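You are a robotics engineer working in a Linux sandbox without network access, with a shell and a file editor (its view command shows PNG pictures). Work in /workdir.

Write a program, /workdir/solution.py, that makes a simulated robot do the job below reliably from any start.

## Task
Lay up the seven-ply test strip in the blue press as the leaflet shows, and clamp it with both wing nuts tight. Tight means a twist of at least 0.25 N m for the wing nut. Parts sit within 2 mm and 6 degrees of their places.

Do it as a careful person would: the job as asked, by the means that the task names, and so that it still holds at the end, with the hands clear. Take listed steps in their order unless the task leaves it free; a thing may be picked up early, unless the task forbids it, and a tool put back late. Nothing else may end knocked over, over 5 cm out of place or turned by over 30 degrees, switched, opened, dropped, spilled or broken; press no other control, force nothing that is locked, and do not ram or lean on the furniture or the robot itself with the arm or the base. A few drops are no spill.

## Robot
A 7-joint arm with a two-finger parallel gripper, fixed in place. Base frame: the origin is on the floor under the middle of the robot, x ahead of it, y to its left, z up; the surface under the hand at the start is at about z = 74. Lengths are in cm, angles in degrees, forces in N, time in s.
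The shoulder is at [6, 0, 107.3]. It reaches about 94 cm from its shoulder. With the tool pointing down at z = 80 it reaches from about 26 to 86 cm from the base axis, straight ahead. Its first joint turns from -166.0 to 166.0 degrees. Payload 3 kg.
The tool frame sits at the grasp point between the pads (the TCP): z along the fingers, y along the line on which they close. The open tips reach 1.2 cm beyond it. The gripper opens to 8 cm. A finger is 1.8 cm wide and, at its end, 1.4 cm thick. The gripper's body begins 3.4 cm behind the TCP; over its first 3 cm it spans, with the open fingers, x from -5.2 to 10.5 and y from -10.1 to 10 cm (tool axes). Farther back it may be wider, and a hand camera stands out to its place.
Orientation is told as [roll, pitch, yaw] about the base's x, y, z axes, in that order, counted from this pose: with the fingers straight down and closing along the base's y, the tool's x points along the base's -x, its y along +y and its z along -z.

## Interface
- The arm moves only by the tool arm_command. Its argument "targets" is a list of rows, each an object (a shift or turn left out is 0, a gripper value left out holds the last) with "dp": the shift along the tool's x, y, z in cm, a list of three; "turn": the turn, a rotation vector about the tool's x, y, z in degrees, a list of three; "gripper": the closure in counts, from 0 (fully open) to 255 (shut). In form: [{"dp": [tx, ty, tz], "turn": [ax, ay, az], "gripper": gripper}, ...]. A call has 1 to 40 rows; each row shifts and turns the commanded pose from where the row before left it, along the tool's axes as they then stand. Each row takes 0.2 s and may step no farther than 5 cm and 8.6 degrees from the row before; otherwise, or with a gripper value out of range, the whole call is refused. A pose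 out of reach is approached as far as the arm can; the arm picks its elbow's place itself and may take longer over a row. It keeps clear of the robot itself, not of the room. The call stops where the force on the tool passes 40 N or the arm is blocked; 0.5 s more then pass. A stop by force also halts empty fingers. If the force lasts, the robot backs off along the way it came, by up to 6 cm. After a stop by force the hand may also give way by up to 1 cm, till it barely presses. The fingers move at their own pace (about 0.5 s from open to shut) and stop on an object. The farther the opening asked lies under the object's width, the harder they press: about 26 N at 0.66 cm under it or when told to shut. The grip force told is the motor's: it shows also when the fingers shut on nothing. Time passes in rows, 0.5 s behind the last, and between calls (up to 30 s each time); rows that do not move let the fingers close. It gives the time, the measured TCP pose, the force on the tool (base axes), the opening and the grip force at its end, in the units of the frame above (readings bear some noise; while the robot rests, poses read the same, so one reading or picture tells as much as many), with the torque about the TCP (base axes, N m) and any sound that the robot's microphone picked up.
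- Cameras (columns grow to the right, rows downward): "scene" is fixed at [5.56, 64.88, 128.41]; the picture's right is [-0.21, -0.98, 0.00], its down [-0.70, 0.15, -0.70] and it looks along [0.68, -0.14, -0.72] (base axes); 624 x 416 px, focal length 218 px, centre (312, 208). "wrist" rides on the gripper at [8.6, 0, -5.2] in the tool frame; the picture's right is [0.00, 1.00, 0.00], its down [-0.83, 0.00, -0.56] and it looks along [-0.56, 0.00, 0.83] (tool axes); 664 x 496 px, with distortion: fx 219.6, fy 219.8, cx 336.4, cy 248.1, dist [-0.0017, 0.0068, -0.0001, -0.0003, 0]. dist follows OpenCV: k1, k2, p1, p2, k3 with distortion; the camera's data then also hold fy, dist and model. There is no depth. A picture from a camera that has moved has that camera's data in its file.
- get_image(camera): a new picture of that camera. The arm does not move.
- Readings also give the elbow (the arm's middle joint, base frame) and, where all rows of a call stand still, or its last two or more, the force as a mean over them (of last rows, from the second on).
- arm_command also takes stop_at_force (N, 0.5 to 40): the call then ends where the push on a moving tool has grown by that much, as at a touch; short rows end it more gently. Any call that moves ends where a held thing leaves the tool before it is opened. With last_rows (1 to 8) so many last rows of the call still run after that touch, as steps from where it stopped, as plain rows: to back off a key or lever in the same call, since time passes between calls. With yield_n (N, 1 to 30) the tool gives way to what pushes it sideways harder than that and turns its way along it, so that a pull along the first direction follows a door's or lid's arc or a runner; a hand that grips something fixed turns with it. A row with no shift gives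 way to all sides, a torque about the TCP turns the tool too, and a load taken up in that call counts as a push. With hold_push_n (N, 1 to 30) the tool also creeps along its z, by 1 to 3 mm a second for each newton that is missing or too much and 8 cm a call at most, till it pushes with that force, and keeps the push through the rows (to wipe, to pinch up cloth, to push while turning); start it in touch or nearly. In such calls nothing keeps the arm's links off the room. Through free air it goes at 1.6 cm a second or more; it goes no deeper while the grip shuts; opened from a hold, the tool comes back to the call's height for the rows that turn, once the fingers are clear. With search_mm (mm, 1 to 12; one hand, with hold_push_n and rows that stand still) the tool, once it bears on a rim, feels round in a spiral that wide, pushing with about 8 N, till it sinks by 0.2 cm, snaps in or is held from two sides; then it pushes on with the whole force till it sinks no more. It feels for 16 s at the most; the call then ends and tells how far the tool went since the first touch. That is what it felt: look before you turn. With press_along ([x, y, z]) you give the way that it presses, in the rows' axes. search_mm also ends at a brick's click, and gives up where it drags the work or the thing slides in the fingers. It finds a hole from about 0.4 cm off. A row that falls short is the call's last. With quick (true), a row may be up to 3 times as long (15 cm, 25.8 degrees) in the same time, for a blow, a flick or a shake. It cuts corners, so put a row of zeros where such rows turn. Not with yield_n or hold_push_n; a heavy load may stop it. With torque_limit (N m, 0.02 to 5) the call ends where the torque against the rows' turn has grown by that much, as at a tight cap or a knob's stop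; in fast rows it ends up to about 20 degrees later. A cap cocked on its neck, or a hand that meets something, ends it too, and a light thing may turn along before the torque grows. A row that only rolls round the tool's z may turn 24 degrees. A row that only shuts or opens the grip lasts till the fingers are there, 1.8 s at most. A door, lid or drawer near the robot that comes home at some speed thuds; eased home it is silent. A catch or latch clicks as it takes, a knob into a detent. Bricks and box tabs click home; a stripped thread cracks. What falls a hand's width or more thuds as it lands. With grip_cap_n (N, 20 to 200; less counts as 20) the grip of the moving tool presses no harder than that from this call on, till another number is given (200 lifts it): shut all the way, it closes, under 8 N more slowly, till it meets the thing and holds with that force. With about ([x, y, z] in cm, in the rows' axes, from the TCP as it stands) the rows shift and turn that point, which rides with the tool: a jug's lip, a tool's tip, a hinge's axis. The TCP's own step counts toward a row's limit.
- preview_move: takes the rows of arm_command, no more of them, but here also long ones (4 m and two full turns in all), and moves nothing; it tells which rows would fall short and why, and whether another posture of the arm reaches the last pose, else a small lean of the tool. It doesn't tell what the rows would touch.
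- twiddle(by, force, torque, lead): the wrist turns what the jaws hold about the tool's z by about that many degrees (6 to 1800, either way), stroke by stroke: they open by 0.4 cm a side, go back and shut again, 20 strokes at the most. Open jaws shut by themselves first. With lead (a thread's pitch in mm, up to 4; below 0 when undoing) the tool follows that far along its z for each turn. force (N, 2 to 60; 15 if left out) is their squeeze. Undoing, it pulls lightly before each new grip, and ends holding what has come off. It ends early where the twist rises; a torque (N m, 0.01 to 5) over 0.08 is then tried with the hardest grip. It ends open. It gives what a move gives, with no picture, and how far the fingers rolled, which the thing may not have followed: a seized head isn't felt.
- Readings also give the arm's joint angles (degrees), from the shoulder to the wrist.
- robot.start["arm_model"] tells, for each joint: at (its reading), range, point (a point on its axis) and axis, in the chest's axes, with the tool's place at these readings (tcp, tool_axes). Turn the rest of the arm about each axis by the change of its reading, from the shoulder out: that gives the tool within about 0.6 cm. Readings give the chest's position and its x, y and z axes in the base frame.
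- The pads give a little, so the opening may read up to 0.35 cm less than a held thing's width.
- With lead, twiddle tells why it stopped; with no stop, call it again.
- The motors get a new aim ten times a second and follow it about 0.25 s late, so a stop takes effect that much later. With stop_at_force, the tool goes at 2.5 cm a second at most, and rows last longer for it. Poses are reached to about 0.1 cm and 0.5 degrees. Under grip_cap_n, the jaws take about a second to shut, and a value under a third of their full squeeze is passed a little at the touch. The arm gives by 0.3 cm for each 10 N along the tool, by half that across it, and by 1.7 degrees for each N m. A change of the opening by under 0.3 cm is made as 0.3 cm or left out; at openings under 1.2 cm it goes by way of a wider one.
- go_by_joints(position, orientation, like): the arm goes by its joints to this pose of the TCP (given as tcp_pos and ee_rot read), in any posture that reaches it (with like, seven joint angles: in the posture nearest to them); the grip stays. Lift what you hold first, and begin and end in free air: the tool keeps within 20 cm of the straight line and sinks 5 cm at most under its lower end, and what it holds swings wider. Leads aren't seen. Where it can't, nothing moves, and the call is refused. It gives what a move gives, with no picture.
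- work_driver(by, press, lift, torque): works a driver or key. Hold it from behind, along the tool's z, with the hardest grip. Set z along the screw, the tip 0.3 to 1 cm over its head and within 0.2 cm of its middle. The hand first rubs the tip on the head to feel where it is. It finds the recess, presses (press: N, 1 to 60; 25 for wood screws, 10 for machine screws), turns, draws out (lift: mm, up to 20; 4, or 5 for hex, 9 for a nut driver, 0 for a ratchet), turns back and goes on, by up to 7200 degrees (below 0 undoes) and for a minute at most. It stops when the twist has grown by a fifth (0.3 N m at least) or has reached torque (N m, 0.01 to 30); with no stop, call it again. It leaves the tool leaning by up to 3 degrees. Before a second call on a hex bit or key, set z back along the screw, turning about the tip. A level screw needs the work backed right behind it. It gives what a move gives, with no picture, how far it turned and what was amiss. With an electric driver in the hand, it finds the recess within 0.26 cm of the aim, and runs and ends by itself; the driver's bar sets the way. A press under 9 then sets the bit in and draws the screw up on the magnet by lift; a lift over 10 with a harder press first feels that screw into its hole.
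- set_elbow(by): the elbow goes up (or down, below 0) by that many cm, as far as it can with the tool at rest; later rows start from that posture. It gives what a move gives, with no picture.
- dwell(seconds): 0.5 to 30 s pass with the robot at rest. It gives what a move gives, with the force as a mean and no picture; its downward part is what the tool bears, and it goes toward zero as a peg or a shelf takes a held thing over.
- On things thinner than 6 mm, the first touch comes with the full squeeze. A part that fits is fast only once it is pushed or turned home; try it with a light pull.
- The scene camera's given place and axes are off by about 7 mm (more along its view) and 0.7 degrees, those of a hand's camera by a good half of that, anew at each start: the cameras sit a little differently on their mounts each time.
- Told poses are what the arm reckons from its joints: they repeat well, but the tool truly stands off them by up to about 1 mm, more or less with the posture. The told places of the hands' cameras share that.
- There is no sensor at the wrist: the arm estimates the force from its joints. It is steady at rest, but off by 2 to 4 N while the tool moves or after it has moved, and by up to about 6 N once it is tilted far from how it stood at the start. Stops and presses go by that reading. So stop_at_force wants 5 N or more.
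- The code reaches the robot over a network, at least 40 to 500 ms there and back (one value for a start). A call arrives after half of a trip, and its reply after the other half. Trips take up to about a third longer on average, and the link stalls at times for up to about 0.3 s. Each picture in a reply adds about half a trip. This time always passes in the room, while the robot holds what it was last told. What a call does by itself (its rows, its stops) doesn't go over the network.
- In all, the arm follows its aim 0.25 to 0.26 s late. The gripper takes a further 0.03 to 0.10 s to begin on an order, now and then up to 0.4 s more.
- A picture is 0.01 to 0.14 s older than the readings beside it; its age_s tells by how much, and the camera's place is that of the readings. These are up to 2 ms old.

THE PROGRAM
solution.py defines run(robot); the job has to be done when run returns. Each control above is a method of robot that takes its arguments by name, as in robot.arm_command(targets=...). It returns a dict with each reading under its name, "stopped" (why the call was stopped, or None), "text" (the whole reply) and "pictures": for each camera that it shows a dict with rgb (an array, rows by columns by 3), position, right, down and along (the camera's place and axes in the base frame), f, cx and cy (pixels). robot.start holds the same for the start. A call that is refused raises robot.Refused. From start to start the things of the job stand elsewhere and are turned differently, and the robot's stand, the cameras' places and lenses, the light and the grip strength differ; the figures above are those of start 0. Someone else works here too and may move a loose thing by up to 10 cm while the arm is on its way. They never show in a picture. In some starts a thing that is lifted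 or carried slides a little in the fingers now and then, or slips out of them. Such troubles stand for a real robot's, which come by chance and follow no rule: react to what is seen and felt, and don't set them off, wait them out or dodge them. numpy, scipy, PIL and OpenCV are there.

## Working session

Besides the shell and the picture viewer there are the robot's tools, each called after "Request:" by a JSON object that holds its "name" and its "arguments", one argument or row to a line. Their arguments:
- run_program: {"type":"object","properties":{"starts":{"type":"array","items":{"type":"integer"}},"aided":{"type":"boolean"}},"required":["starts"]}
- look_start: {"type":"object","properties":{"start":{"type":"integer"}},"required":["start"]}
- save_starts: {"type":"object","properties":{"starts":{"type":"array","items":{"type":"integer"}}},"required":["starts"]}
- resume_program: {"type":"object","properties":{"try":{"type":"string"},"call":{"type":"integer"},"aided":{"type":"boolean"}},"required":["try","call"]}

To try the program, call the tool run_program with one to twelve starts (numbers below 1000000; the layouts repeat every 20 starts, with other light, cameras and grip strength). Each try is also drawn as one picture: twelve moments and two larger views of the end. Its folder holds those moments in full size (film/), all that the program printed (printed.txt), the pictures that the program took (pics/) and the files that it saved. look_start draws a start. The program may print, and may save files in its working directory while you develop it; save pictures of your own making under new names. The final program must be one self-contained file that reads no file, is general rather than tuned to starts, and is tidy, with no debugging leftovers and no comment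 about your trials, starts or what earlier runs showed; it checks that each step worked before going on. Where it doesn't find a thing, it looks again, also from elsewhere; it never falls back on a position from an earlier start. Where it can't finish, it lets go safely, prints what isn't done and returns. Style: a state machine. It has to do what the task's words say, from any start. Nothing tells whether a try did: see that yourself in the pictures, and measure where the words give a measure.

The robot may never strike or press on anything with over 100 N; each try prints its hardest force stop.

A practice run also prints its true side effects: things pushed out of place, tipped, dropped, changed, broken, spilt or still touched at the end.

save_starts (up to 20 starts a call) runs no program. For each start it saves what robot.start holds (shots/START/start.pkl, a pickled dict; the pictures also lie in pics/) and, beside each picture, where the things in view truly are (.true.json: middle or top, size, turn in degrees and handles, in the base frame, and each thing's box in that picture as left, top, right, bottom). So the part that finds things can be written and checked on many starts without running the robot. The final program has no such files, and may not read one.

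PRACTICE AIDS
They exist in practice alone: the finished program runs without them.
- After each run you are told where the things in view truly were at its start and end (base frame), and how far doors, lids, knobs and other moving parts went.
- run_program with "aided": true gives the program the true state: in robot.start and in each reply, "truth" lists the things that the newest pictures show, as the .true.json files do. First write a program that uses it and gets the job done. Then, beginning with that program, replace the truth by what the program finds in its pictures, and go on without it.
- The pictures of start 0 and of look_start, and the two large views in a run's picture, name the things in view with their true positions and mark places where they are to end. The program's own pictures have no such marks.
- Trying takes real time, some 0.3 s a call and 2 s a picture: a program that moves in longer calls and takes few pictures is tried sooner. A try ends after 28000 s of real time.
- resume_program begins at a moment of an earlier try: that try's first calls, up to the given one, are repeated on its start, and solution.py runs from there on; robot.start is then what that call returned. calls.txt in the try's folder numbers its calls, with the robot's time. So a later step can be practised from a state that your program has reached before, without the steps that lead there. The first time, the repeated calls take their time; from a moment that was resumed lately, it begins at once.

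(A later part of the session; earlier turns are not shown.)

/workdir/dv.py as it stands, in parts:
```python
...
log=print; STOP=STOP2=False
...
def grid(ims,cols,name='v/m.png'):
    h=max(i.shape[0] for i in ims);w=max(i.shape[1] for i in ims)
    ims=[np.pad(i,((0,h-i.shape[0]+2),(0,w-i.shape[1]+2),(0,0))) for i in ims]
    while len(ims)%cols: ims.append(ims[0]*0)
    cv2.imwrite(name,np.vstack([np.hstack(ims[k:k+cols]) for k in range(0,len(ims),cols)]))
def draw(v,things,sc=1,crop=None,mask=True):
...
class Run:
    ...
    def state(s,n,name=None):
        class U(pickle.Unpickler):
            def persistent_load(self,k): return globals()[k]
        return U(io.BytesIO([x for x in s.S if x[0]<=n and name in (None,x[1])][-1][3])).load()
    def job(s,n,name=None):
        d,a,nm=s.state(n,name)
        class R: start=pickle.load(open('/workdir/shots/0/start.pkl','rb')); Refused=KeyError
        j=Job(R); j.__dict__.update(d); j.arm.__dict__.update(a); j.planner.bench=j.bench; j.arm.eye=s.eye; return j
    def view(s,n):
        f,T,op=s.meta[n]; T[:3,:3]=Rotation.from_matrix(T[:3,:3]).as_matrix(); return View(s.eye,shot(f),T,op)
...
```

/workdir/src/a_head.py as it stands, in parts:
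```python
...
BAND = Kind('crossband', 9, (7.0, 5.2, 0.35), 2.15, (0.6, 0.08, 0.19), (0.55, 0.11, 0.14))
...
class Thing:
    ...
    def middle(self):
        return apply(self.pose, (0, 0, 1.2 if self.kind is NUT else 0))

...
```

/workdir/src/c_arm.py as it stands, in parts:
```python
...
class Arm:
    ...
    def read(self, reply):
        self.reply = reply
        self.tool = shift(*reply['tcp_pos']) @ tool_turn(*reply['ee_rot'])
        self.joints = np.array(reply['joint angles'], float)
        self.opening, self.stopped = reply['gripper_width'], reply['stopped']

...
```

```bash
cd /workdir && grep -nE "GUIDE|STUD|PITCH" src/a_head.py; grep -n "def fit_held" -A28 src/b_vision.py; grep -n "def confirmed" -B2 -A6 src/*.py; grep -n "in hand" runs/053_start435/log.txt | cut -c1-140 | head -24; python - <<'E'
from dv import *
R=Run('053_start435'); ns=sorted(R.meta); print([n for n in ns if n<150])
ims=[]
for n in (104,131,ns[ns.index(131)+1]):
    n=min(ns,key=lambda m:abs(m-n)); v=R.view(n); ims.append(draw(v,[],2,(190,150,490,400),False) if n<135 else draw(v,[],1,None,False))
grid(ims,3)
E
```

```text
34:STUD_X, STUD_TOP, PITCH = 13.8, 7.6, 0.15
35:GUIDES_X, GUIDE_Y, GUIDE_TOP = (3.5, 9.8), 3.08, 3.05
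106:    return stud @ shift(z=-PITCH * angle / 360) @ turn(z=-angle) @ inv(stud) @ pose
136:    for x, radius in {BEAM: ((STUD_X, 0.575), (-STUD_X, 0.575)), WASHER: ((0, 0.53),)}.get(kind, ()):
365:def fit_held(part, view):
366-    """The pose of a part in the hand, which may have slid or pivoted between the pads."""
367-    if part.kind is NUT:
368-        slid_only, turned = (remeasure(part, [view], (0.1, 0.1, 0.1) + (angle,) * 3) for angle in (0.01, 5))
369-        return turned if turned.score > slid_only.score + 0.02 else slid_only
370-    part.held, part.tint = True, view.tint_of(part)
371-    held, fits = inv(view.tool) @ part.pose, [remeasure(part, [view], IN_HAND, (4, 3, 2, 2))]
372-    for x, z, pitch in ((0, 0, 0), (0.7, 0, 0), (-0.7, 0, 0), (0, 0.5, 0),
373-                        (0, 0, 8), (0, 0, -8), (0, 0, 18), (0, 0, -18)):
374-        if fits[-1].score > 0.88:
375-            break
376-        part.pose = view.tool @ shift(x, 0, z) @ turn(y=pitch) @ held
377-        fit = remeasure(part, [view], IN_HAND, (14, 10, 6, 4, 3, 2))
378-        fits += [fit] * (fit.ends or not x)
379-    return max(fits, key=lambda fit: fit.score + 0.06 * (fit is fits[0]))
380-
381-
382-def fit_fallen(rough, views):
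383-    """The pose of a part that may lie at any slope."""
384-    pitch = 12 if rough.kind.size[0] > 10 else 24
385-    fits = [remeasure(Thing(rough.kind, rough.pose @ turn(*slope, 0)), views, FALLEN, (12, 9, 6, 4, 3, 2))
386-            for slope in ((0, 0), (28, 0), (-28, 0), (0, pitch), (0, -pitch))]
387-    return remeasure(max(fits, key=lambda fit: fit.score + fit.weakest), views, FALLEN)
388-
389-
src/a_head.py-154-
src/a_head.py-155-    @property
src/a_head.py:156:    def confirmed(self):
src/a_head.py-157-        return self.score > 0.6 and self.weakest > 0.25
src/a_head.py-158-
146:  in hand [-0.02  0.12 -0.01 -0.11 -0.46  0.08] 0.95 [(0, 0), (22, 0.91), (15, 1.0), (22, 0.95), (0, 0)]
184:  in hand [-0.04  0.07 -0.07 -0.47  0.29  0.79] 0.97 [(15, 1.0), (2, 1.0), (30, 0.93), (2, 1.0), (0, 0)]
226:  in hand [-0.06  0.07  0.01 -0.47 -0.07  0.74] 0.95 [(15, 1.0), (2, 0.5), (30, 0.9), (2, 0.5), (0, 0)]
269:  in hand [ 0.41  0.    0.15 -0.01 18.66 -0.  ] 0.56 [(15, 0.73), (0, 0), (26, 0.38), (0, 0), (0, 0)]
351:  in hand [-0.08 -0.05  0.01 -0.22 -0.66  0.31] 1.0 [(30, 1.0), (5, 1.0), (14, 1.0), (5, 1.0), (0, 0)]
456:  in hand [-0.1  -0.04  0.06 -0.   -0.13 -0.1 ] 0.98 [(30, 0.93), (5, 1.0), (15, 1.0), (5, 1.0), (0, 0)]
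522:  in hand [-0.12 -0.06  0.03  0.13  0.18 -0.03] 1.0 [(30, 1.0), (2, 1.0), (15, 1.0), (4, 1.0), (0, 0)]
613:  in hand [-0.05  0.1   0.05  0.03  0.1   0.06] 1.0 [(15, 1.0), (8, 1.0), (15, 1.0), (8, 1.0), (0, 0)]
679:  in hand [-0.81 -0.02 -0.1   0.23 -2.2  -0.39] 0.67 [(30, 0.43), (4, 0.25), (15, 1.0), (4, 1.0), (0, 0)]
683:  in hand [-0.39  0.   -0.03  0.06 18.69 -0.05] 0.86 [(19, 0.79), (0, 0), (15, 0.93), (0, 0), (0, 0)]
687:  in hand [-0.57  0.   -0.05  0.15 -8.76 -0.11] 0.88 [(21, 0.76), (0, 0), (15, 1.0), (0, 0), (0, 0)]
713:  in hand [-1.5  -0.07 -0.07 -0.19  0.23  0.41] 0.95 [(21, 0.86), (0, 0), (15, 1.0), (5, 1.0), (0, 0)]
717:  in hand [-0.06 -0.03  0.07 -0.27 -0.17  0.39] 0.97 [(21, 0.9), (1, 1.0), (15, 1.0), (5, 1.0), (0, 0)]
730:  in hand [-0.02 -0.02 -0.01 -0.25 -0.18  0.35] 0.95 [(22, 0.86), (1, 1.0), (15, 1.0), (5, 1.0), (0, 0)]
743:  in hand [-0.03 -0.03  0.02 -0.22  0.07  0.34] 0.92 [(22, 0.77), (1, 1.0), (15, 1.0), (6, 1.0), (0, 0)]
756:  in hand [ 0.04  0.08 -0.01 -0.43  0.27  0.05] 0.99 [(23, 0.96), (3, 1.0), (15, 1.0), (2, 1.0), (0, 0)]
782:  in hand [ 0.09 -0.02 -0.11 -0.18 -0.32  0.19] 0.65 [(30, 0.7), (2, 1.0), (15, 0.6), (1, 1.0), (0, 0)]
826:  in hand [-0.08  0.06 -0.01 -0.07 -0.11  0.11] 0.97 [(0, 0), (23, 1.0), (15, 1.0), (22, 0.91), (0, 0)]
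863:  in hand [-0.05  0.08 -0.04 -0.53  0.41  0.87] 0.97 [(15, 1.0), (2, 1.0), (30, 0.93), (2, 0.5), (0, 0)]
906:  in hand [-0.07  0.12  0.06  0.04 -0.06  0.16] 0.94 [(15, 1.0), (3, 1.0), (30, 0.77), (3, 1.0), (0, 0)]
948:  in hand [-0.06 -0.02 -0.02  0.42  0.2  -0.59] 0.88 [(30, 0.9), (2, 1.0), (15, 0.87), (2, 1.0), (0, 0)]
992:  in hand [ 0.02  0.12 -0.01 -0.11 -0.2   0.05] 0.95 [(0, 0), (22, 0.91), (15, 1.0), (22, 0.95), (0, 0)]
1029:  in hand [-0.03  0.09  0.04  0.01  0.06  0.19] 0.94 [(15, 1.0), (2, 1.0), (30, 0.83), (3, 1.0), (0, 0)]
1071:  in hand [ 0.16 -0.    0.24 -0.1  23.33  0.06] 0.51 [(15, 0.73), (0, 0), (24, 0.29), (0, 0), (0, 0)]
[3, 5, 7, 9, 11, 13, 15, 17, 19, 21, 23, 49, 51, 53, 56, 58, 63, 77, 79, 84, 100, 102, 107, 124, 126, 131, 144, 146, 148]
```

View /workdir/v/m.png

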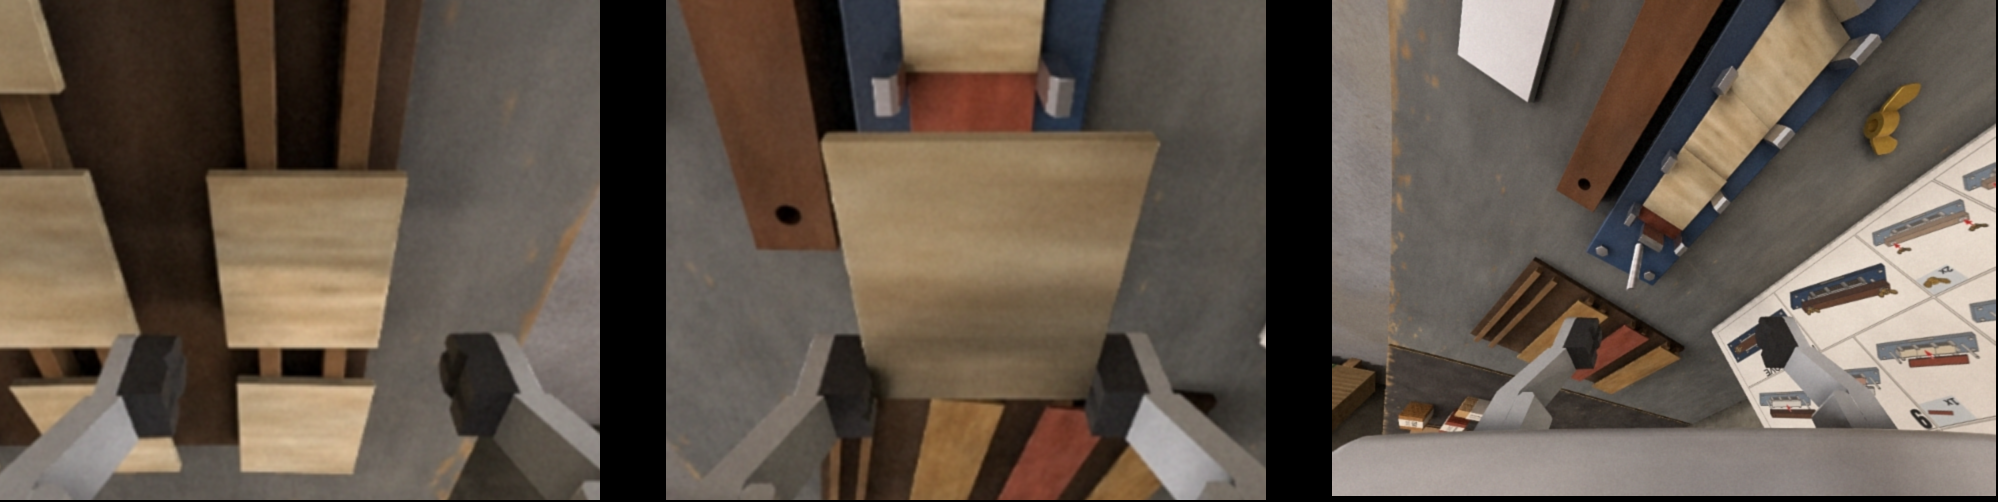

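```bash
cd /workdir && grep -nE "spot cross|stock" runs/053_start435/log.txt | head -24 | cut -c1-420; sed -n 247,256p runs/053_start435/log.txt | cut -c1-160; sed -n 1050,1071p runs/053_start435/log.txt | grep -E "locate|grip" | cut -c1-170; python - <<'E'
from dv import *
R=Run('053_start435'); j=R.job(121,'approach'); 
j2=R.job(126,'grasp')
ims=[draw(R.view(n),[j2.part],2,(170,100,500,400),False) for n in (124,126)]
print([ (n, R.meta[n][1][:3,3]) for n in (3,5,7,9,11)])
bands=[t for t in R.job(47).bench.waiting if t.kind is BAND]
ims+=[draw(R.view(n),bands,2,(170,100,500,400),False) for n in (3,5)]
grid(ims,2)
E
```

```text
28:  spot crossband 0.96 0.92 [ 11.9   60.65  74.22  -0.01   0.01 136.41]
29:  spot crossband 0.96 0.92 [ 12.69  48.23  74.19  -0.01   0.   134.62]
30:  spot crossband 0.96 0.92 [ 17.68  66.59  74.2   -0.01   0.01 134.07]
31:  spot crossband 0.96 0.88 [ -0.48  61.06  74.29  -0.01   0.   133.18]
32:  spot crossband 0.96 0.91 [ 18.51  54.23  74.18  -0.01   0.01 135.95]
33:  spot crossband 0.96 0.89 [  5.32  67.03  74.26  -0.01   0.01 138.15]
34:  spot crossband 0.95 0.97 [ 24.3   60.2   74.18  -0.01   0.01 137.68]
35:  spot crossband 0.94 0.91 [  6.09  54.66  74.24  -0.01   0.01 135.78]
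36:  spot crossband 0.90 0.87 [ 11.11  72.95  74.27  -0.01   0.01 133.24]
93:== take_stock [0 laid] after call 47 t=96 cpu=19
125:  stock [('cross', [24.5, 59.2, 76.1]), ('cross', [12.1, 59.7, 76.2]), ('cross', [12.9, 47.3, 76.1]), ('cross', [15.7, 67.7, 76.2]), ('cross', [16.7, 55.2, 76.1]), ('cross', [6.3, 53.7, 76.2]), ('cross', [5.5, 66.1, 76.1]), ('cross', [-0.3, 60.1, 76.2]), ('cross', [11.3, 72.0, 76.2]), ('core ', [67.7, 13.1, 76.1]), ('face ', [61.1, 8.3, 76.1]), ('press', [26.8, 30.1, 74.9]), ('washe', [20.0, 73.9, 76.0]), ('washe
299:  spot crossband 0.83 0.87 [ 45.73  36.77  76.62   4.54  -3.11 135.46]
300:  spot crossband 0.66 0.70 [ 45.74  36.81  76.75   8.39   0.81 135.89]
301:  spot crossband 0.66 0.63 [ 45.82  36.86  75.73 -30.61   4.29 130.2 ]
302:  spot crossband 0.63 0.86 [ 45.73  36.77  76.62   4.55  -3.11 135.46]
303:  spot crossband 0.58 0.63 [ 37.23  45.31  76.29  -4.79  -1.28 133.96]
304:  spot crossband 0.58 0.89 [ 38.85  43.8   76.6    4.52   8.78 134.59]
305:  spot crossband 0.56 0.81 [ 38.93  43.57  76.36  -0.92  -2.92 134.7 ]
306:  spot crossband 0.55 0.81 [ 38.93  43.57  76.36  -0.9   -2.94 134.71]
323:  spot crossband 0.90 1.00 [ 24.4   59.1   76.24  -4.07  -0.96 136.09]
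324:  spot crossband 0.84 0.93 [ 45.74  36.75  76.62   4.36  -4.34 135.62]
325:  spot crossband 0.83 0.93 [ 45.74  36.75  76.62   4.37  -4.35 135.61]
326:  spot crossband 0.81 0.93 [ 45.74  36.75  76.62   4.37  -4.34 135.62]
327:  spot crossband 0.79 1.00 [ 24.4   59.1   76.24  -4.08  -0.97 136.07]
   #121 arm t=266 p=[40.48, 42.21, 87.54] r=[-0.2, 0.2, 135.2] F=[0.6, 1.5, -2.6] T=[-0.34, 0.16, -0.12] w=0.00 g=33  joints allow a turn about the tool's z of:
== tick_off [2 laid] after call 121 t=266 cpu=64
== choose [3 laid] after call 121 t=266 cpu=64
  grip crossband 0.02 (array([ 16.73,  55.18,  76.45,   0.  ,   0.01, 135.33]), 6.6)
== approach [3 laid] after call 121 t=266 cpu=65
   #122 go_ t=269 p=[16.7, 55.2, 87.58] r=[-0.2, 0.2, 135.2] F=[1.2, 0.3, -0.2] T=[-0.02, 0.1, 0.12] w=0.00 g=32  
   #123 arm t=270 p=[16.75, 55.16, 87.61] r=[-0.2, 0.2, 135.2] F=[0.8, 1.0, -1.1] T=[-0.32, -0.03, 0.11] w=6.60 g=0  mean force: [0.8, 0.98, -1.0] | joints allo
   #124 pic
   view 124 [0.7096, -0.7046, 0.0049, 16.75, -0.7046, -0.7096, 0.0, 55.16, 0.0035, -0.0035, -1.0, 87.61] 6.6
  locate [ 16.71  55.19  76.16   0.01   0.02 135.42] 0.7206349206349206 [(15, 0.73), (21, 0.71), (0, 0), (21, 0.71), (0, 0)]
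  grip crossband 0.74 (array([ 15.71,  67.7 ,  76.46,   0.  ,  -0.01, 137.05]), 6.6)
  locate [ 15.63  67.84  76.15   0.01  -0.   137.26] 0.7714285714285715 [(15, 0.93), (21, 0.67), (0, 0), (21, 0.71), (0, 0)]
  locate [ 15.58  67.87  76.08  -1.67  -0.8  137.1 ] 0.6634920634920635 [(30, 0.8), (42, 0.57), (0, 0), (42, 0.62), (0, 0)]
[(3, array([ 15.52,  54.18, 103.01])), (5, array([ 39.95,  43.28, 103.04])), (7, array([ 56.64,  21.43, 103.04])), (9, array([ 60.66,  -5.83, 103.03])), (11, array([ 51.05, -31.57, 103.  ]))]
```

View /workdir/v/m.png

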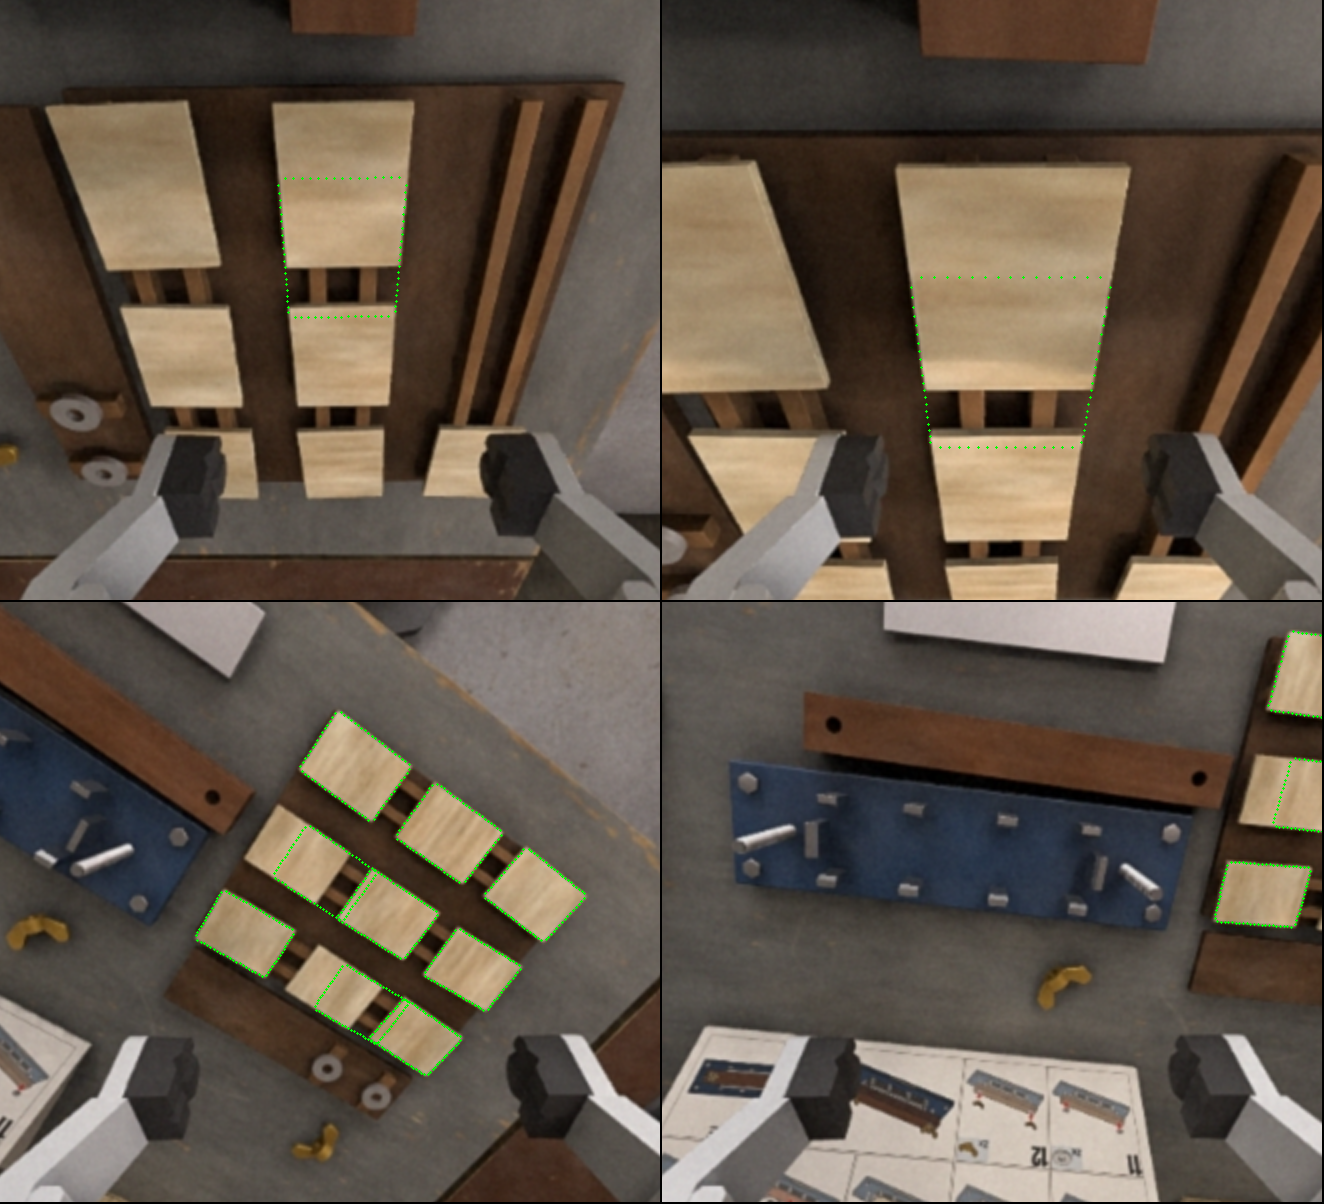

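```bash
cd /workdir && sed -n 1,365p src/b_vision.py
```

```text
# ---------------------------------------------------------------- seeing

# How far a fit may shift and turn a thing, or the camera on its mount, from where it was expected.
ON_BENCH = np.array([1.0, 1.0, 0.03, 0.1, 0.1, 5.0])
ANYHOW = np.array([1.0, 1.0, 0.4, 3.0, 2.0, 5.0])
FALLEN = np.array([2.0, 2.0, 2.0, 20.0, 12.0, 12.0])
IN_HAND = np.array([0.4, 0.06, 0.2, 0.4, 3.0, 0.5])
MOUNT = np.array([0.25, 0.25, 0.25, 0.3, 0.3, 0.3])
BLEACHED = 245


def finger_corners(opening, side):
    """The pad and the shank of one finger, in the tool frame."""
    pad = [(x, y, z) for x in (-0.9, 0.9) for y, z in ((0, 1.2), (1.4, 1.2), (0, -0.9), (1.6, -0.9))]
    shank = [(x, y, z) for x in (-1.05, 1.05) for y, z in ((0.1, -0.7), (1.6, -0.7), (0.3, -3.5), (3.0, -3.5))]
    return [(np.array(part) + (0, opening / 2, 0)) * (1, side, 1) for part in (pad, shank)]


class Eye:
    """What is learnt about the wrist camera: its true seat on the mount and its colour cast."""

    def __init__(self):
        self.seat = np.eye(4)
        self.grey = np.array([np.log(105), 0.05, 0.1])

    def balance(self, views):
        """Take the commonest dull colour on the bench as grey."""
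        spots = np.vstack([circle(180) * radius + (0, 0, TABLE) for radius in range(50, 86, 2)])
        tints = np.vstack([view.sample(view.logs, view.project(spots))[view.sees(spots)] for view in views])
        grey = self.grey
        for width in (2, 1.5, 1, 1, 1):
            weights = np.exp(-0.5 * (((tints - grey) / (0.25, 0.04, 0.05) / width) ** 2).sum(1))
            grey = weights @ tints / weights.sum()
        self.grey[1:] = grey[1:]

    def likeness(self, logs, kind, tint=None):
        """How like the kind's colour the tints are; the pale crossbands lose their hue in bright light."""
        tint = self.grey + kind.tint if tint is None else tint
        distance = ((logs - tint.astype(np.float32)) / np.float32(kind.spread)) ** 2
        if kind is BAND:
            distance[..., 1:] *= np.clip((np.log(BLEACHED) - logs[..., :1]) / 0.1, 0, 1)
        return 1 / (1 + distance.sum(-1) ** 3)


class View:
    """One picture of the wrist camera, with the hand's own outline masked out."""

    def __init__(self, eye, shot, tool, opening):
        self.eye, self.tool = eye, tool
        self.lens = shot['f'], shot.get('fy', shot['f']), shot['cx'] - 0.5, shot['cy'] - 0.5
        self.distortion = shot.get('dist', np.zeros(5))
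        self.told = shift(*shot['position'])
        axes = np.array([shot['right'], shot['down'], shot['along']], float).T
        self.told[:3, :3] = Rotation.from_matrix(axes).as_matrix()
        self.rgb = cv2.GaussianBlur(np.asarray(shot['rgb'], np.float32), (0, 0), 0.6)
        red, green, blue = np.moveaxis(np.log(self.rgb + 4), 2, 0)
        self.logs = np.dstack([green, red - green, green - blue])
        self.logs[self.rgb[..., 1] > BLEACHED, 1:] = eye.grey[1:]
        hidden = np.zeros(green.shape, np.uint8)
        hidden[int(0.86 * len(hidden)):] = 1
        for part in finger_corners(opening, 1) + finger_corners(opening, -1):
            cv2.fillConvexPoly(hidden, cv2.convexHull(self.project(apply(tool, part)).astype(np.int32)), 1)
        self.clear = 1 - cv2.dilate(hidden, np.ones((15, 15), np.uint8)).astype(np.float32)
        self.clear[:3] = self.clear[:, :3] = self.clear[:, -3:] = 0

    @property
    def pose(self):
        return self.told @ self.eye.seat

    def project(self, points):
        pose = self.pose
        local = (points - pose[:3, 3]) @ pose[:3, :3]
        x, y = np.moveaxis(local[..., :2] / np.maximum(local[..., 2:], 0.01), -1, 0)
        k1, k2, p1, p2 = self.distortion[:4]
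        square = np.minimum(x * x + y * y, 5)
        gain = 1 + k1 * square + k2 * square * square
        fx, fy, cx, cy = self.lens
        far = square >= 5
        return np.stack([cx + fx * (x * gain + ~far * 2 * p1 * x * y + p2 * (square + 2 * x * x * ~far)),
                         cy + fy * (y * gain + ~far * 2 * p2 * x * y + p1 * (square + 2 * y * y * ~far))], -1)

    @staticmethod
    def sample(image, pixels, how=cv2.INTER_LINEAR):
        grid = np.clip(pixels, -50, 2000).astype(np.float32).reshape(len(pixels), -1, 2)
        return cv2.remap(image, grid, None, how).reshape(pixels.shape[:-1] + image.shape[2:])

    def sees(self, points):
        return self.sample(self.clear, self.project(points)) > 0.99

    def tint_of(self, thing):
        """The colour that the thing's top face has in this light."""
        rim, normals, sides = outline(thing.kind)
        points = apply(thing.pose, (rim - 0.5 * normals)[sides < 4])
        points = points[self.sees(points)]
        return np.median(self.sample(self.logs, self.project(points)), 0) if len(points) > 3 else None

    def plan(self, middle, span, step, height):
        """The picture redrawn as a plan of one level: tints, visibility and each cell's place."""
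        line = np.arange(-round(span / step), round(span / step) + 1) * step
        places = np.dstack(np.meshgrid(middle[0] + line, middle[1] + line) + (np.full((len(line),) * 2, height),))
        pixels = self.project(places)
        return self.sample(self.logs, pixels), self.sample(self.clear, pixels) > 0.99, places

    def edges(self, thing, reach):
        """Search across the thing's outline: model points, image normals, offsets and sides."""
        rim, normals, sides = outline(thing.kind)
        camera = apply(inv(thing.pose), self.pose[:3, 3])
        facing = ((camera - rim) * normals).sum(1)
        wall = facing * thing.kind.size[2] * self.lens[0] / ((camera - rim) ** 2).sum(1)
        usable = (wall < 0.7) | ((wall > reach + 2.5) & (thing.kind is not PRESS))
        usable &= norm(camera - rim, axis=1) < 60
        feet = (wall >= 0.7) & (sides < 4) & thing.held
        rim = np.vstack([rim[usable], rim[feet] * (1, 1, -1) - (0, 0, thing.kind.size[2])])
        normals, sides = np.vstack([normals[usable], normals[feet]]), np.r_[sides[usable], sides[feet]]
        if not len(rim):
            return None
        pixels = self.project(apply(thing.pose, rim))
        along = self.project(apply(thing.pose, rim + 0.02 * np.cross((0, 0, 1), normals))) - pixels
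        along /= norm(along, axis=1, keepdims=True) + 1e-9
        across = along[:, ::-1] * (1, -1)
        across *= np.sign(((self.project(apply(thing.pose, rim + 0.02 * normals)) - pixels) * across).sum(1))[:, None]
        steps = np.arange(-reach - 1, reach + 1.01, 0.5)
        lines = pixels[:, None] + across[:, None] * steps[:, None]
        clear = self.sample(self.clear, lines) > 0.99
        visible = clear[:, abs(steps) <= 3].all(1)
        profile = sum(self.sample(self.rgb, lines + k * along[:, None], cv2.INTER_CUBIC) for k in (-1, 0, 1)) / 3
        slope = norm(profile[:, 2:] - profile[:, :-2], axis=2)
        before, peak, after = slope[:, :-2], slope[:, 1:-1], slope[:, 2:]
        inside = self.sample(self.logs, lines[:, 2:-2] - 2.5 * across[:, None])
        merit = (peak >= before) * (peak >= after) * (peak > 4) * np.sqrt(peak)
        merit = merit * self.eye.likeness(inside, thing.kind, thing.tint)
        merit = merit * clear[:, 2:-2] * np.exp(-0.5 * (steps[2:-2] / reach) ** 2)
        best = np.arange(len(rim)), merit.argmax(1)
        bend = np.minimum(before[best] - 2 * peak[best] + after[best], -1e-6)
        offsets = steps[2:-2][best[1]] + np.clip(0.25 * (before[best] - after[best]) / bend, -0.5, 0.5)
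        offsets[merit[best] < 0.25] = 99
        return rim[visible], across[visible], offsets[visible], sides[visible]


def refine(things, views, freedom, reaches=(8, 6, 4, 3, 2, 2), eye=None):
    """Fit the things, and an eye's seat if given, to the pictures; a score is the share of outline confirmed."""
    starts = [thing.pose for thing in things] + [np.eye(4)]
    stiffness = np.r_[np.tile(freedom, len(things)), MOUNT] ** -2.0
    for reach in reaches:
        slopes, offsets, owners = [np.zeros((0, len(stiffness)))], [[]], [np.zeros((0, 2))]
        for view, (k, thing) in product(views, enumerate(things)):
            found = view.edges(thing, reach)
            if found is None or not len(found[0]):
                continue
            rim, across, offset, sides = found
            points = apply(thing.pose, rim)
            pull = np.stack([((view.project(points + step) - view.project(points)) * across).sum(1) * 100
                             for step in np.eye(3) / 100], 1)
            slope = np.zeros((len(rim), len(stiffness)))
            own = pull @ thing.pose[:3, :3]
            slope[:, 6 * k:6 * k + 6] = np.c_[own, np.radians(np.cross(rim, own))]
            if eye:
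                own = -pull @ view.pose[:3, :3]
                slope[:, -6:] = np.c_[own, np.radians(np.cross(apply(inv(view.pose), points), own))]
            slopes.append(slope)
            offsets.append(offset)
            owners.append(np.c_[np.full(len(rim), k), sides])
        slopes, offsets, owners = np.vstack(slopes), np.concatenate(offsets), np.vstack(owners)
        poses = [thing.pose for thing in things] + [eye.seat if eye else np.eye(4)]
        moved = np.concatenate([twist_of(inv(start) @ pose) for start, pose in zip(starts, poses)])
        step = np.zeros(len(stiffness))
        for scale in (reach, reach / 2, reach / 3):
            weights = (offsets < 50) / (1 + ((offsets - slopes @ step) / scale) ** 2) ** 2
            step = np.linalg.solve(slopes.T @ (slopes * weights[:, None]) + np.diag(stiffness),
                                   slopes.T @ (weights * offsets) - moved * stiffness)
        for k, thing in enumerate(things):
            thing.pose = thing.pose @ pose_of(step[6 * k:6 * k + 6])
        if eye:
            eye.seat = eye.seat @ pose_of(step[-6:])
    confirmed = abs(offsets - slopes @ step) < 1.2
    for k, thing in enumerate(things):
        sides = [confirmed[(owners == (k, side)).all(1)] for side in range(5)]
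        shares = [side.mean() for side in sides if len(side) >= 3]
        thing.score = float(np.mean(shares)) if len(shares) >= 3 - thing.held else 0.0
        thing.weakest = min((side.mean() for side in sides[:4] if len(side) >= 8), default=thing.score)
        thing.ends = bool(sides[0].sum() + sides[2].sum() + sides[4].sum() > 5)
        thing.dbg = [(len(s), round(float(s.mean()), 2) if len(s) else 0) for s in sides]  #D


def slid(image, x, y):
    """The image read at an offset of whole cells."""
    return cv2.warpAffine(image, np.float32([[1, 0, -round(x)], [0, 1, -round(y)]]), image.shape[::-1],
                          flags=cv2.INTER_NEAREST)


def contrast(one, other):
    return np.minimum(cv2.transform(cv2.absdiff(one, other), np.float32([[3.0, 3.0, 3.0]])), 1)


def peaks(scores, least, gap):
    """The cells where the score is highest within the gap, best first."""
    rows, columns = np.nonzero((scores > least) & (scores >= cv2.dilate(scores, np.ones((gap, gap), np.uint8))))
    return sorted(zip(rows, columns), key=lambda cell: -scores[cell])[:14]


def spot_blocks(view, wanted, middle, span, least=0.33):
    """Rough poses of rectangular things, by their colour and their four sides; wanted are (kind, top) pairs."""
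    step, plane = 0.25, TABLE + 2.0
    logs, seen, places = view.plan(middle, span, step, plane)
    camera, size = view.pose[:3, 3], seen.shape
    likeness = {kind: np.where(seen, view.eye.likeness(logs, kind), np.float32(0.5)) for kind, _ in wanted}
    best = [(kind, (camera[2] - plane) / (camera[2] - TABLE - top), np.zeros(size, np.float32), np.zeros(size))
            for kind, top in wanted]
    for angle in range(0, 180, 3):
        spin = cv2.getRotationMatrix2D(((size[0] - 1) / 2,) * 2, angle, 1)
        tints = cv2.warpAffine(logs, spin, size)
        known = cv2.erode(cv2.warpAffine(seen.astype(np.uint8), spin, size), np.ones((5, 5), np.uint8)) > 0
        steps = [np.where(known, contrast(np.roll(tints, 2, axis), np.roll(tints, -1, axis)), np.float32(0.35))
                 for axis in (0, 1)]
        for kind, scale, scores, angles in best:
            length, width = np.array(kind.size[:2]) * scale / step
            box = int(length / 2 - 1) * 2 + 1, int(width / 2 - 1) * 2 + 1
            long_side, end = cv2.blur(steps[0], (box[0], 1)), cv2.blur(steps[1], (1, box[1]))
            sides = [slid(long_side, 0, 0.5 + width / 2), slid(long_side, 0, 0.5 - width / 2),
                     slid(end, 0.5 + length / 2, 0), slid(end, 0.5 - length / 2, 0)]
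            score = cv2.blur(cv2.warpAffine(likeness[kind], spin, size), box)
            score *= sum(sides) / 8 + np.minimum.reduce(sides) / 2
            score = cv2.warpAffine(score, spin, size, flags=cv2.INTER_LINEAR | cv2.WARP_INVERSE_MAP)
            angles[score > scores] = angle
            np.maximum(scores, score, out=scores)
    return [Thing(kind, shift(*(camera + (places[cell] - camera) / scale)) @ turn(z=angles[cell]), scores[cell])
            for kind, scale, scores, angles in best for cell in peaks(scores, least, 25)]


def spot_washers(view, top, middle, span):
    """Rough poses of washers: grey rings that stand out from their ground and their hole."""
    step = 0.125
    logs, seen, places = view.plan(middle, span, step, TABLE + top)

    def ring(image, radius):
        return [np.roll(image, tuple(np.round(way[:2] * radius / step).astype(int)), (0, 1)) for way in circle(12)]

    face = ring(logs, 1.0)
    mean = sum(face) / len(face)
    scores = sum(ring(view.eye.likeness(logs, WASHER) * seen, 1.0)) / len(face)
    scores *= sum(contrast(mean, ground) for ground in ring(logs, 1.8)) / len(face)
    scores *= contrast(mean, cv2.blur(logs, (3, 3))) * (1 - sum(contrast(mean, part) for part in face) / len(face))
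    return [Thing(WASHER, shift(*places[cell]), scores[cell]) for cell in peaks(scores, 0.15, 25)]


def spot_nuts(view, top, middle, span):
    """Rough places of wing nuts: patches of brass of about their size."""
    logs, seen, places = view.plan(middle, span, 0.25, TABLE + top)
    brass = view.eye.likeness(logs, NUT) * seen
    scores = cv2.GaussianBlur(brass, (0, 0), 6) - cv2.GaussianBlur(brass, (0, 0), 16)
    return [Thing(NUT, shift(*places[cell]), scores[cell]) for cell in peaks(scores, 0.07, 17)]


def spot_leaflet(views, press):
    """The leaflet on its stand, found by the long step from bench to brighter paper behind the press; else None."""
    half = LEAFLET.size[0] / 2
    foot = np.c_[np.linspace(1 - half, half - 1, 12), np.zeros((12, 2))]
    rise = apply(turn(x=-LEAFLET_SLOPE), (0, -1, 0))
    ends = np.array([(side * (half - 0.6), 0, 0) + rise * up for side in (-1, 1) for up in (2, 5, 8)])
    paper = np.vstack([foot + 0.7 * rise, ends])
    beyond = np.vstack([foot + (0, 0.7, 0), ends + np.sign(ends * (1, 0, 0)) * 1.4])
    places = lattice(np.arange(-22, 22.1), np.arange(-36, -9, 0.5), [LEAFLET_FOOT - PRESS.top])
    maps = [np.dstack([view.logs[..., 0], view.clear, view.eye.likeness(view.logs, LEAFLET)]) for view in views]
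    guesses = []
    for angle in range(-24, 25, 2):
        points = apply(press.pose, places[:, None] + apply(turn(z=angle), [paper, beyond])[:, None])
        steps = []
        for view, layers in zip(views, maps):
            light, clear, like = np.moveaxis(view.sample(layers, view.project(points).reshape(-1, len(paper), 2)), 2, 0)
            (inner, outer), seen = np.split(light, 2), np.prod(np.split(clear, 2), 0)
            steps.append(seen * like[:len(places)] * np.clip((inner - outer - 0.1) / 0.25, 0, 1))
        scores = np.max(steps, 0).mean(1)
        stand = press.pose @ shift(*places[scores.argmax()]) @ turn(z=angle) @ turn(x=-LEAFLET_SLOPE)
        guesses.append(Thing(LEAFLET, stand @ shift(y=-LEAFLET.size[1] / 2), scores.max()))
    guesses.sort(key=lambda guess: -guess.score)
    log('leaflet guesses', [(round(g.score, 2), twist_of(inv(press.pose) @ g.pose)[:2].round(1).tolist()) for g in guesses[:3]])  #D
    fits = [remeasure(guess, views, (1, 1, 1, 0.3, 1, 2), (14, 10, 8, 6, 4, 3, 2)) for guess in guesses[:4]]
    return next((best for best in (max(fits, key=lambda fit: fit.score), guesses[0]) if best.score > 0.5), None)


class NutFit:
    """Matches the silhouette of a wing nut with the brass seen round a place."""

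    def __init__(self, views, place):
        self.solids = solids(NUT)
        self.patches = []
        for view in views:
            radius = 4.3 * view.lens[0] / norm(view.pose[:3, 3] - place)
            grid = np.array(list(product(np.linspace(-radius, radius, 49), repeat=2)))
            pixels = grid[norm(grid, axis=1) < radius] + view.project(place)
            pixels = pixels[view.sample(view.clear, pixels) > 0.99]
            if len(pixels) > 700:
                brass, bleached = self.brass(view, pixels)
                self.patches.append((view, pixels[~bleached], brass[~bleached], max(radius / 24, 1.6)))

    @staticmethod
    def brass(view, pixels):
        """How like brass each pixel is, and where a highlight leaves that open."""
        logs, (_, green, blue) = view.sample(view.logs, pixels), view.sample(view.rgb, pixels).T
        _, reddish, yellowish = (logs - view.eye.grey).T
        brass = (yellowish - 2.5 * np.maximum(reddish - 0.25, 0) - 0.4 * np.maximum(3.8 - logs[:, 0], 0) - 0.3) / 0.36
        gleam = np.where(green > 185, np.log((green + 1) / (blue + 1)) - view.eye.grey[2], 0)
        return np.clip(brass, gleam > 0.35, 1), (gleam <= 0.35) & ((gleam > 0.1) | (green > 240))

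    def centre(self, place):
        """The point near the place at which the lines of sight to the brass meet."""
        stiffness, pull = 0.02 * np.eye(3), 0.02 * place
        for view, pixels, brass, _ in self.patches:
            pixel = (brass ** 2 @ pixels + view.project(place)) / (brass @ brass + 1)
            ray = view.pose[:3, :3] @ np.r_[(pixel - view.lens[2:]) / view.lens[:2], 1]
            across = np.eye(3) - np.outer(ray, ray) / (ray @ ray)
            stiffness, pull = stiffness + across, pull + across @ view.pose[:3, 3]
        return np.linalg.solve(stiffness, pull)

    def drawn(self, pose):
        for view, pixels, brass, blur in self.patches:
            outside = np.inf
            for solid in self.solids:
                hull = cv2.convexHull(view.project(apply(pose, solid)).astype(np.float32))[:, 0]
                normals = (np.roll(hull, -1, 0) - hull)[:, ::-1] * (1, -1)
                normals /= norm(normals, axis=1, keepdims=True) + 1e-9
                outside = np.minimum(outside, (normals @ pixels.T - (normals * hull).sum(1)[:, None]).max(0))
            yield np.clip(0.5 - outside / (2 * blur), 0, 1), brass

    def misfit(self, pose):
        return np.concatenate([model - brass for model, brass in self.drawn(pose)])

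    def improve(self, start, freedom, rounds=8):
        """The nut near the start that fits best; its score is the overlap of model and brass."""
        if not self.patches:
            return Thing(NUT, start)
        pose, stiffness = start, np.asarray(freedom, float) ** -2.0
        nudges = np.array([0.03, 0.03, 0.03, 1.0, 1.0, 1.0])
        for _ in range(rounds):
            misfit = self.misfit(pose)
            slopes = np.stack([self.misfit(pose @ pose_of(nudge)) - misfit for nudge in np.diag(nudges)], 1) / nudges
            step = np.linalg.solve(slopes.T @ slopes + np.diag(stiffness),
                                   -slopes.T @ misfit - stiffness * twist_of(inv(start) @ pose))
            pose = pose @ pose_of(step)
        model, brass = np.hstack(list(self.drawn(pose)))
        return Thing(NUT, pose, np.minimum(model, brass).sum() / (np.maximum(model, brass).sum() + 1e-6))


def fit_nut(views, place):
    """The pose of a wing nut near the place, which may stand, lie on its hub or lean on its wing tips."""
    fit, rough = NutFit(views, place), []
    if not fit.patches:
        return Thing(NUT, shift(*place))
    for middle, (lying, span) in product((place, fit.centre(place)), ((0, 180), (90, 360), (119, 360))):
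        starts = [shift(*middle) @ turn(z=yaw) @ turn(x=lying) @ shift(z=-1.25) for yaw in range(0, span, 20)]
        starts.sort(key=lambda start: norm(fit.misfit(start)))
        rough += [fit.improve(start, (1, 1, 1, 3, 8, 5), 4) for start in starts[:span // 180]]
    return fit.improve(max(rough, key=lambda nut: nut.score).pose, (1, 1, 1, 10, 10, 15))


def remeasure(thing, views, freedom, reaches=(8, 6, 4, 3, 2, 2)):
    """The thing as the pictures show it near its known pose."""
    if thing.kind is NUT:
        return NutFit(views, thing.middle).improve(thing.pose, freedom)
    fitted = copy(thing)
    refine([fitted], views, freedom, reaches)
    return fitted


def fit_held(part, view):
```

```bash
cd /workdir && cat > locs.py <<'E'
from dv import *
import collections
S=collections.defaultdict(list); H=collections.defaultdict(list)
for d in sorted(glob.glob('runs/0[3-5][0-9]_start*')):
    try: L=open(d+'/log.txt').read().split('\n')
    except Exception: continue
    kind=None; k=0
    for i,l in enumerate(L):
        if l.startswith('  grip '): kind=l.split()[1]
        if l.startswith('== approach') or l.startswith('== drag'): k=0
        if l.startswith('  locate'):
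            p=np.array(l.split('[')[1].split(']')[0].split(),float); sc=float(l.split(']')[1].split()[0])
            S[kind,k].append((round(sc,2),d[5:],i+1,p[2])); k+=1
        if l.startswith('  in hand'):
            sc=float(l.split(']')[1].split()[0]); H[kind].append((sc,d[5:],i+1))
for key in sorted(S,key=str):
    s=np.array([x[0] for x in S[key]]); print(key,len(s),np.percentile(s,[1,2,5,10,25,50]))
for k in (0,1): print([x[:3] for x in sorted(S['crossband',k]) if 0.5<x[0]<0.82][:40])
for key in H:
    s=np.array([x[0] for x in H[key]]); print('hand',key,len(s),np.percentile(s,[1,2,5,10,25,50]),[x for x in sorted(H[key]) if x[0]<=0.6][:10])
E
python locs.py
```

```text
('clamp', 0) 56 [0.62 0.88 0.92 0.94 0.97 1.  ]
('clamp', 1) 55 [0.81 0.87 0.88 0.92 0.94 0.97]
('core', 0) 127 [1. 1. 1. 1. 1. 1.]
('core', 1) 113 [0.98 0.99 1.   1.   1.   1.  ]
('crossband', 0) 501 [0.77 0.85 1.   1.   1.   1.  ]
('crossband', 1) 501 [0.73 0.86 0.99 1.   1.   1.  ]
('face', 0) 109 [0.93 0.93 0.94 0.98 1.   1.  ]
('face', 1) 109 [0.97 0.97 0.97 0.98 0.99 1.  ]
('pressure', 0) 61 [1. 1. 1. 1. 1. 1.]
('pressure', 1) 59 [0.56 0.64 0.92 0.97 1.   1.  ]
('washer', 0) 108 [0.97 1.   1.   1.   1.   1.  ]
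('washer', 1) 108 [0.85 0.85 0.89 0.9  0.95 1.  ]
('wing', 0) 343 [0.74 0.76 0.8  0.82 0.86 0.89]
('wing', 1) 343 [0.46 0.63 0.78 0.82 0.85 0.87]
[(0.68, '033_start211', 522), (0.7, '053_start435', 600), (0.72, '033_start211', 223), (0.72, '053_start435', 256), (0.72, '053_start435', 700), (0.77, '053_start435', 1058), (0.79, '053_start435', 443)]
[(0.66, '053_start435', 1062), (0.68, '053_start435', 604), (0.71, '053_start435', 260), (0.71, '053_start435', 704), (0.73, '053_start435', 447), (0.73, '053_start435', 513), (0.81, '033_start211', 227), (0.81, '033_start211', 358), (0.81, '053_start435', 408)]
hand face 111 [0.91 0.92 0.95 0.96 0.98 0.99] []
hand crossband 520 [0.68 0.73 0.78 0.85 0.91 0.96] [(0.51, '053_start435', 1071), (0.54, '033_start211', 236), (0.56, '053_start435', 269)]
hand core 114 [0.93 0.93 0.94 0.96 0.98 0.99] []
hand pressure 64 [0.87 0.87 0.89 0.89 0.91 0.98] []
hand clamp 107 [0.65 0.66 0.68 0.73 0.8  0.87] []
hand washer 109 [0.61 0.68 0.76 0.81 0.88 0.94] [(0.53, '032_start216', 941), (0.6, '042_start415', 832)]
hand wing 650 [0.   0.55 0.62 0.64 0.78 0.88] [(0.0, '030_start102', 826), (0.0, '032_start205', 724), (0.0, '038_start321', 777), (0.0, '038_start321', 781), (0.0, '040_start302', 597), (0.0, '040_start302', 601), (0.0, '042_start401', 782), (0.0, '042_start401', 786), (0.13, '040_start302', 511), (0.13, '040_start302', 515)]
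```

```bash
cd /workdir && sed -n 285,375p runs/053_start435/log.txt | grep -vE "^   (#|view)" | cut -c1-130; python - <<'E'
from dv import *
R=Run('053_start435')
for n,nm,k,_ in R.S:
    if 139<=n<=260 and nm=='choose':
        b=R.state(n,nm)[0]['bench']; print(n,[(t.middle[:2].round(0).astype(int).tolist(),'A'*t.astray) for t in b.waiting if t.kind is BAND])
E
```

```text
== recover [3 laid] after call 139 t=298 cpu=65
== search [3 laid] after call 141 t=300 cpu=65
  spot crossband 0.83 0.87 [ 45.73  36.77  76.62   4.54  -3.11 135.46]
  spot crossband 0.66 0.70 [ 45.74  36.81  76.75   8.39   0.81 135.89]
  spot crossband 0.66 0.63 [ 45.82  36.86  75.73 -30.61   4.29 130.2 ]
  spot crossband 0.63 0.86 [ 45.73  36.77  76.62   4.55  -3.11 135.46]
  spot crossband 0.58 0.63 [ 37.23  45.31  76.29  -4.79  -1.28 133.96]
  spot crossband 0.58 0.89 [ 38.85  43.8   76.6    4.52   8.78 134.59]
  spot crossband 0.56 0.81 [ 38.93  43.57  76.36  -0.92  -2.92 134.7 ]
  spot crossband 0.55 0.81 [ 38.93  43.57  76.36  -0.9   -2.94 134.71]
== choose [3 laid] after call 148 t=309 cpu=70
  grip crossband inf None
  TROUBLE no crossband can be taken
== recover [3 laid] after call 148 t=309 cpu=74
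== search [3 laid] after call 149 t=319 cpu=74
  spot crossband 0.90 1.00 [ 24.4   59.1   76.24  -4.07  -0.96 136.09]
  spot crossband 0.84 0.93 [ 45.74  36.75  76.62   4.36  -4.34 135.62]
  spot crossband 0.83 0.93 [ 45.74  36.75  76.62   4.37  -4.35 135.61]
  spot crossband 0.81 0.93 [ 45.74  36.75  76.62   4.37  -4.34 135.62]
  spot crossband 0.79 1.00 [ 24.4   59.1   76.24  -4.08  -0.97 136.07]
  spot crossband 0.70 1.00 [ 24.41  59.09  76.24  -3.97  -0.95 136.11]
  spot crossband 0.66 0.93 [ 45.74  36.75  76.62   4.36  -4.35 135.62]
  spot crossband 0.60 0.93 [ 45.74  36.75  76.62   4.35  -4.35 135.62]
== choose [3 laid] after call 156 t=329 cpu=81
  grip crossband 2.73 (array([ 46.33,  36.14,  77.32,   0.38,  -4.1 , -44.4 ]), 6.6)
== approach [3 laid] after call 156 t=329 cpu=81
  locate [ 45.74  36.75  76.62   4.37  -4.28 135.46] 0.9365079365079364 [(0, 0), (21, 0.81), (15, 1.0), (21, 1.0), (0, 0)]
  locate [ 45.75  36.78  76.61   4.57  -2.42 135.48] 0.9444444444444445 [(0, 0), (42, 0.83), (30, 1.0), (42, 1.0), (0, 0)]
== grasp [3 laid] after call 161 t=340 cpu=82
== carry [3 laid] after call 164 t=346 cpu=82
  in hand [-0.08 -0.05  0.01 -0.22 -0.66  0.31] 1.0 [(30, 1.0), (5, 1.0), (14, 1.0), (5, 1.0), (0, 0)]
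== lay [3 laid] after call 166 t=348 cpu=82
  let go [-6.64 -0.01  1.15  0.2   0.24  0.21]
== butt [3 laid] after call 168 t=352 cpu=82
  at stop [-7.09 -0.01  1.17  0.2   0.14  0.21]
  butted [-7.09 -0.    0.94  0.2   0.04  0.41]
== release [3 laid] after call 173 t=360 cpu=82
== inspect [3 laid] after call 175 t=363 cpu=82
  sound 0.29
  TROUBLE the crossband 3 of ply 2 does not lie right
148 [([24, 59], ''), ([12, 60], ''), ([16, 68], ''), ([6, 66], ''), ([0, 60], ''), ([11, 72], ''), ([39, 44], 'A')]
156 [([24, 59], ''), ([12, 60], ''), ([16, 68], ''), ([6, 66], ''), ([0, 60], ''), ([11, 72], ''), ([46, 37], 'A')]
189 [([24, 59], ''), ([12, 60], ''), ([16, 68], ''), ([6, 66], ''), ([0, 60], ''), ([11, 72], ''), ([39, 44], 'A')]
206 [([24, 59], ''), ([12, 60], ''), ([16, 68], ''), ([6, 66], ''), ([0, 60], ''), ([11, 72], ''), ([47, 36], 'A')]
239 [([24, 59], ''), ([12, 60], ''), ([16, 68], ''), ([6, 66], ''), ([0, 60], ''), ([11, 72], ''), ([47, 36], 'A')]
```

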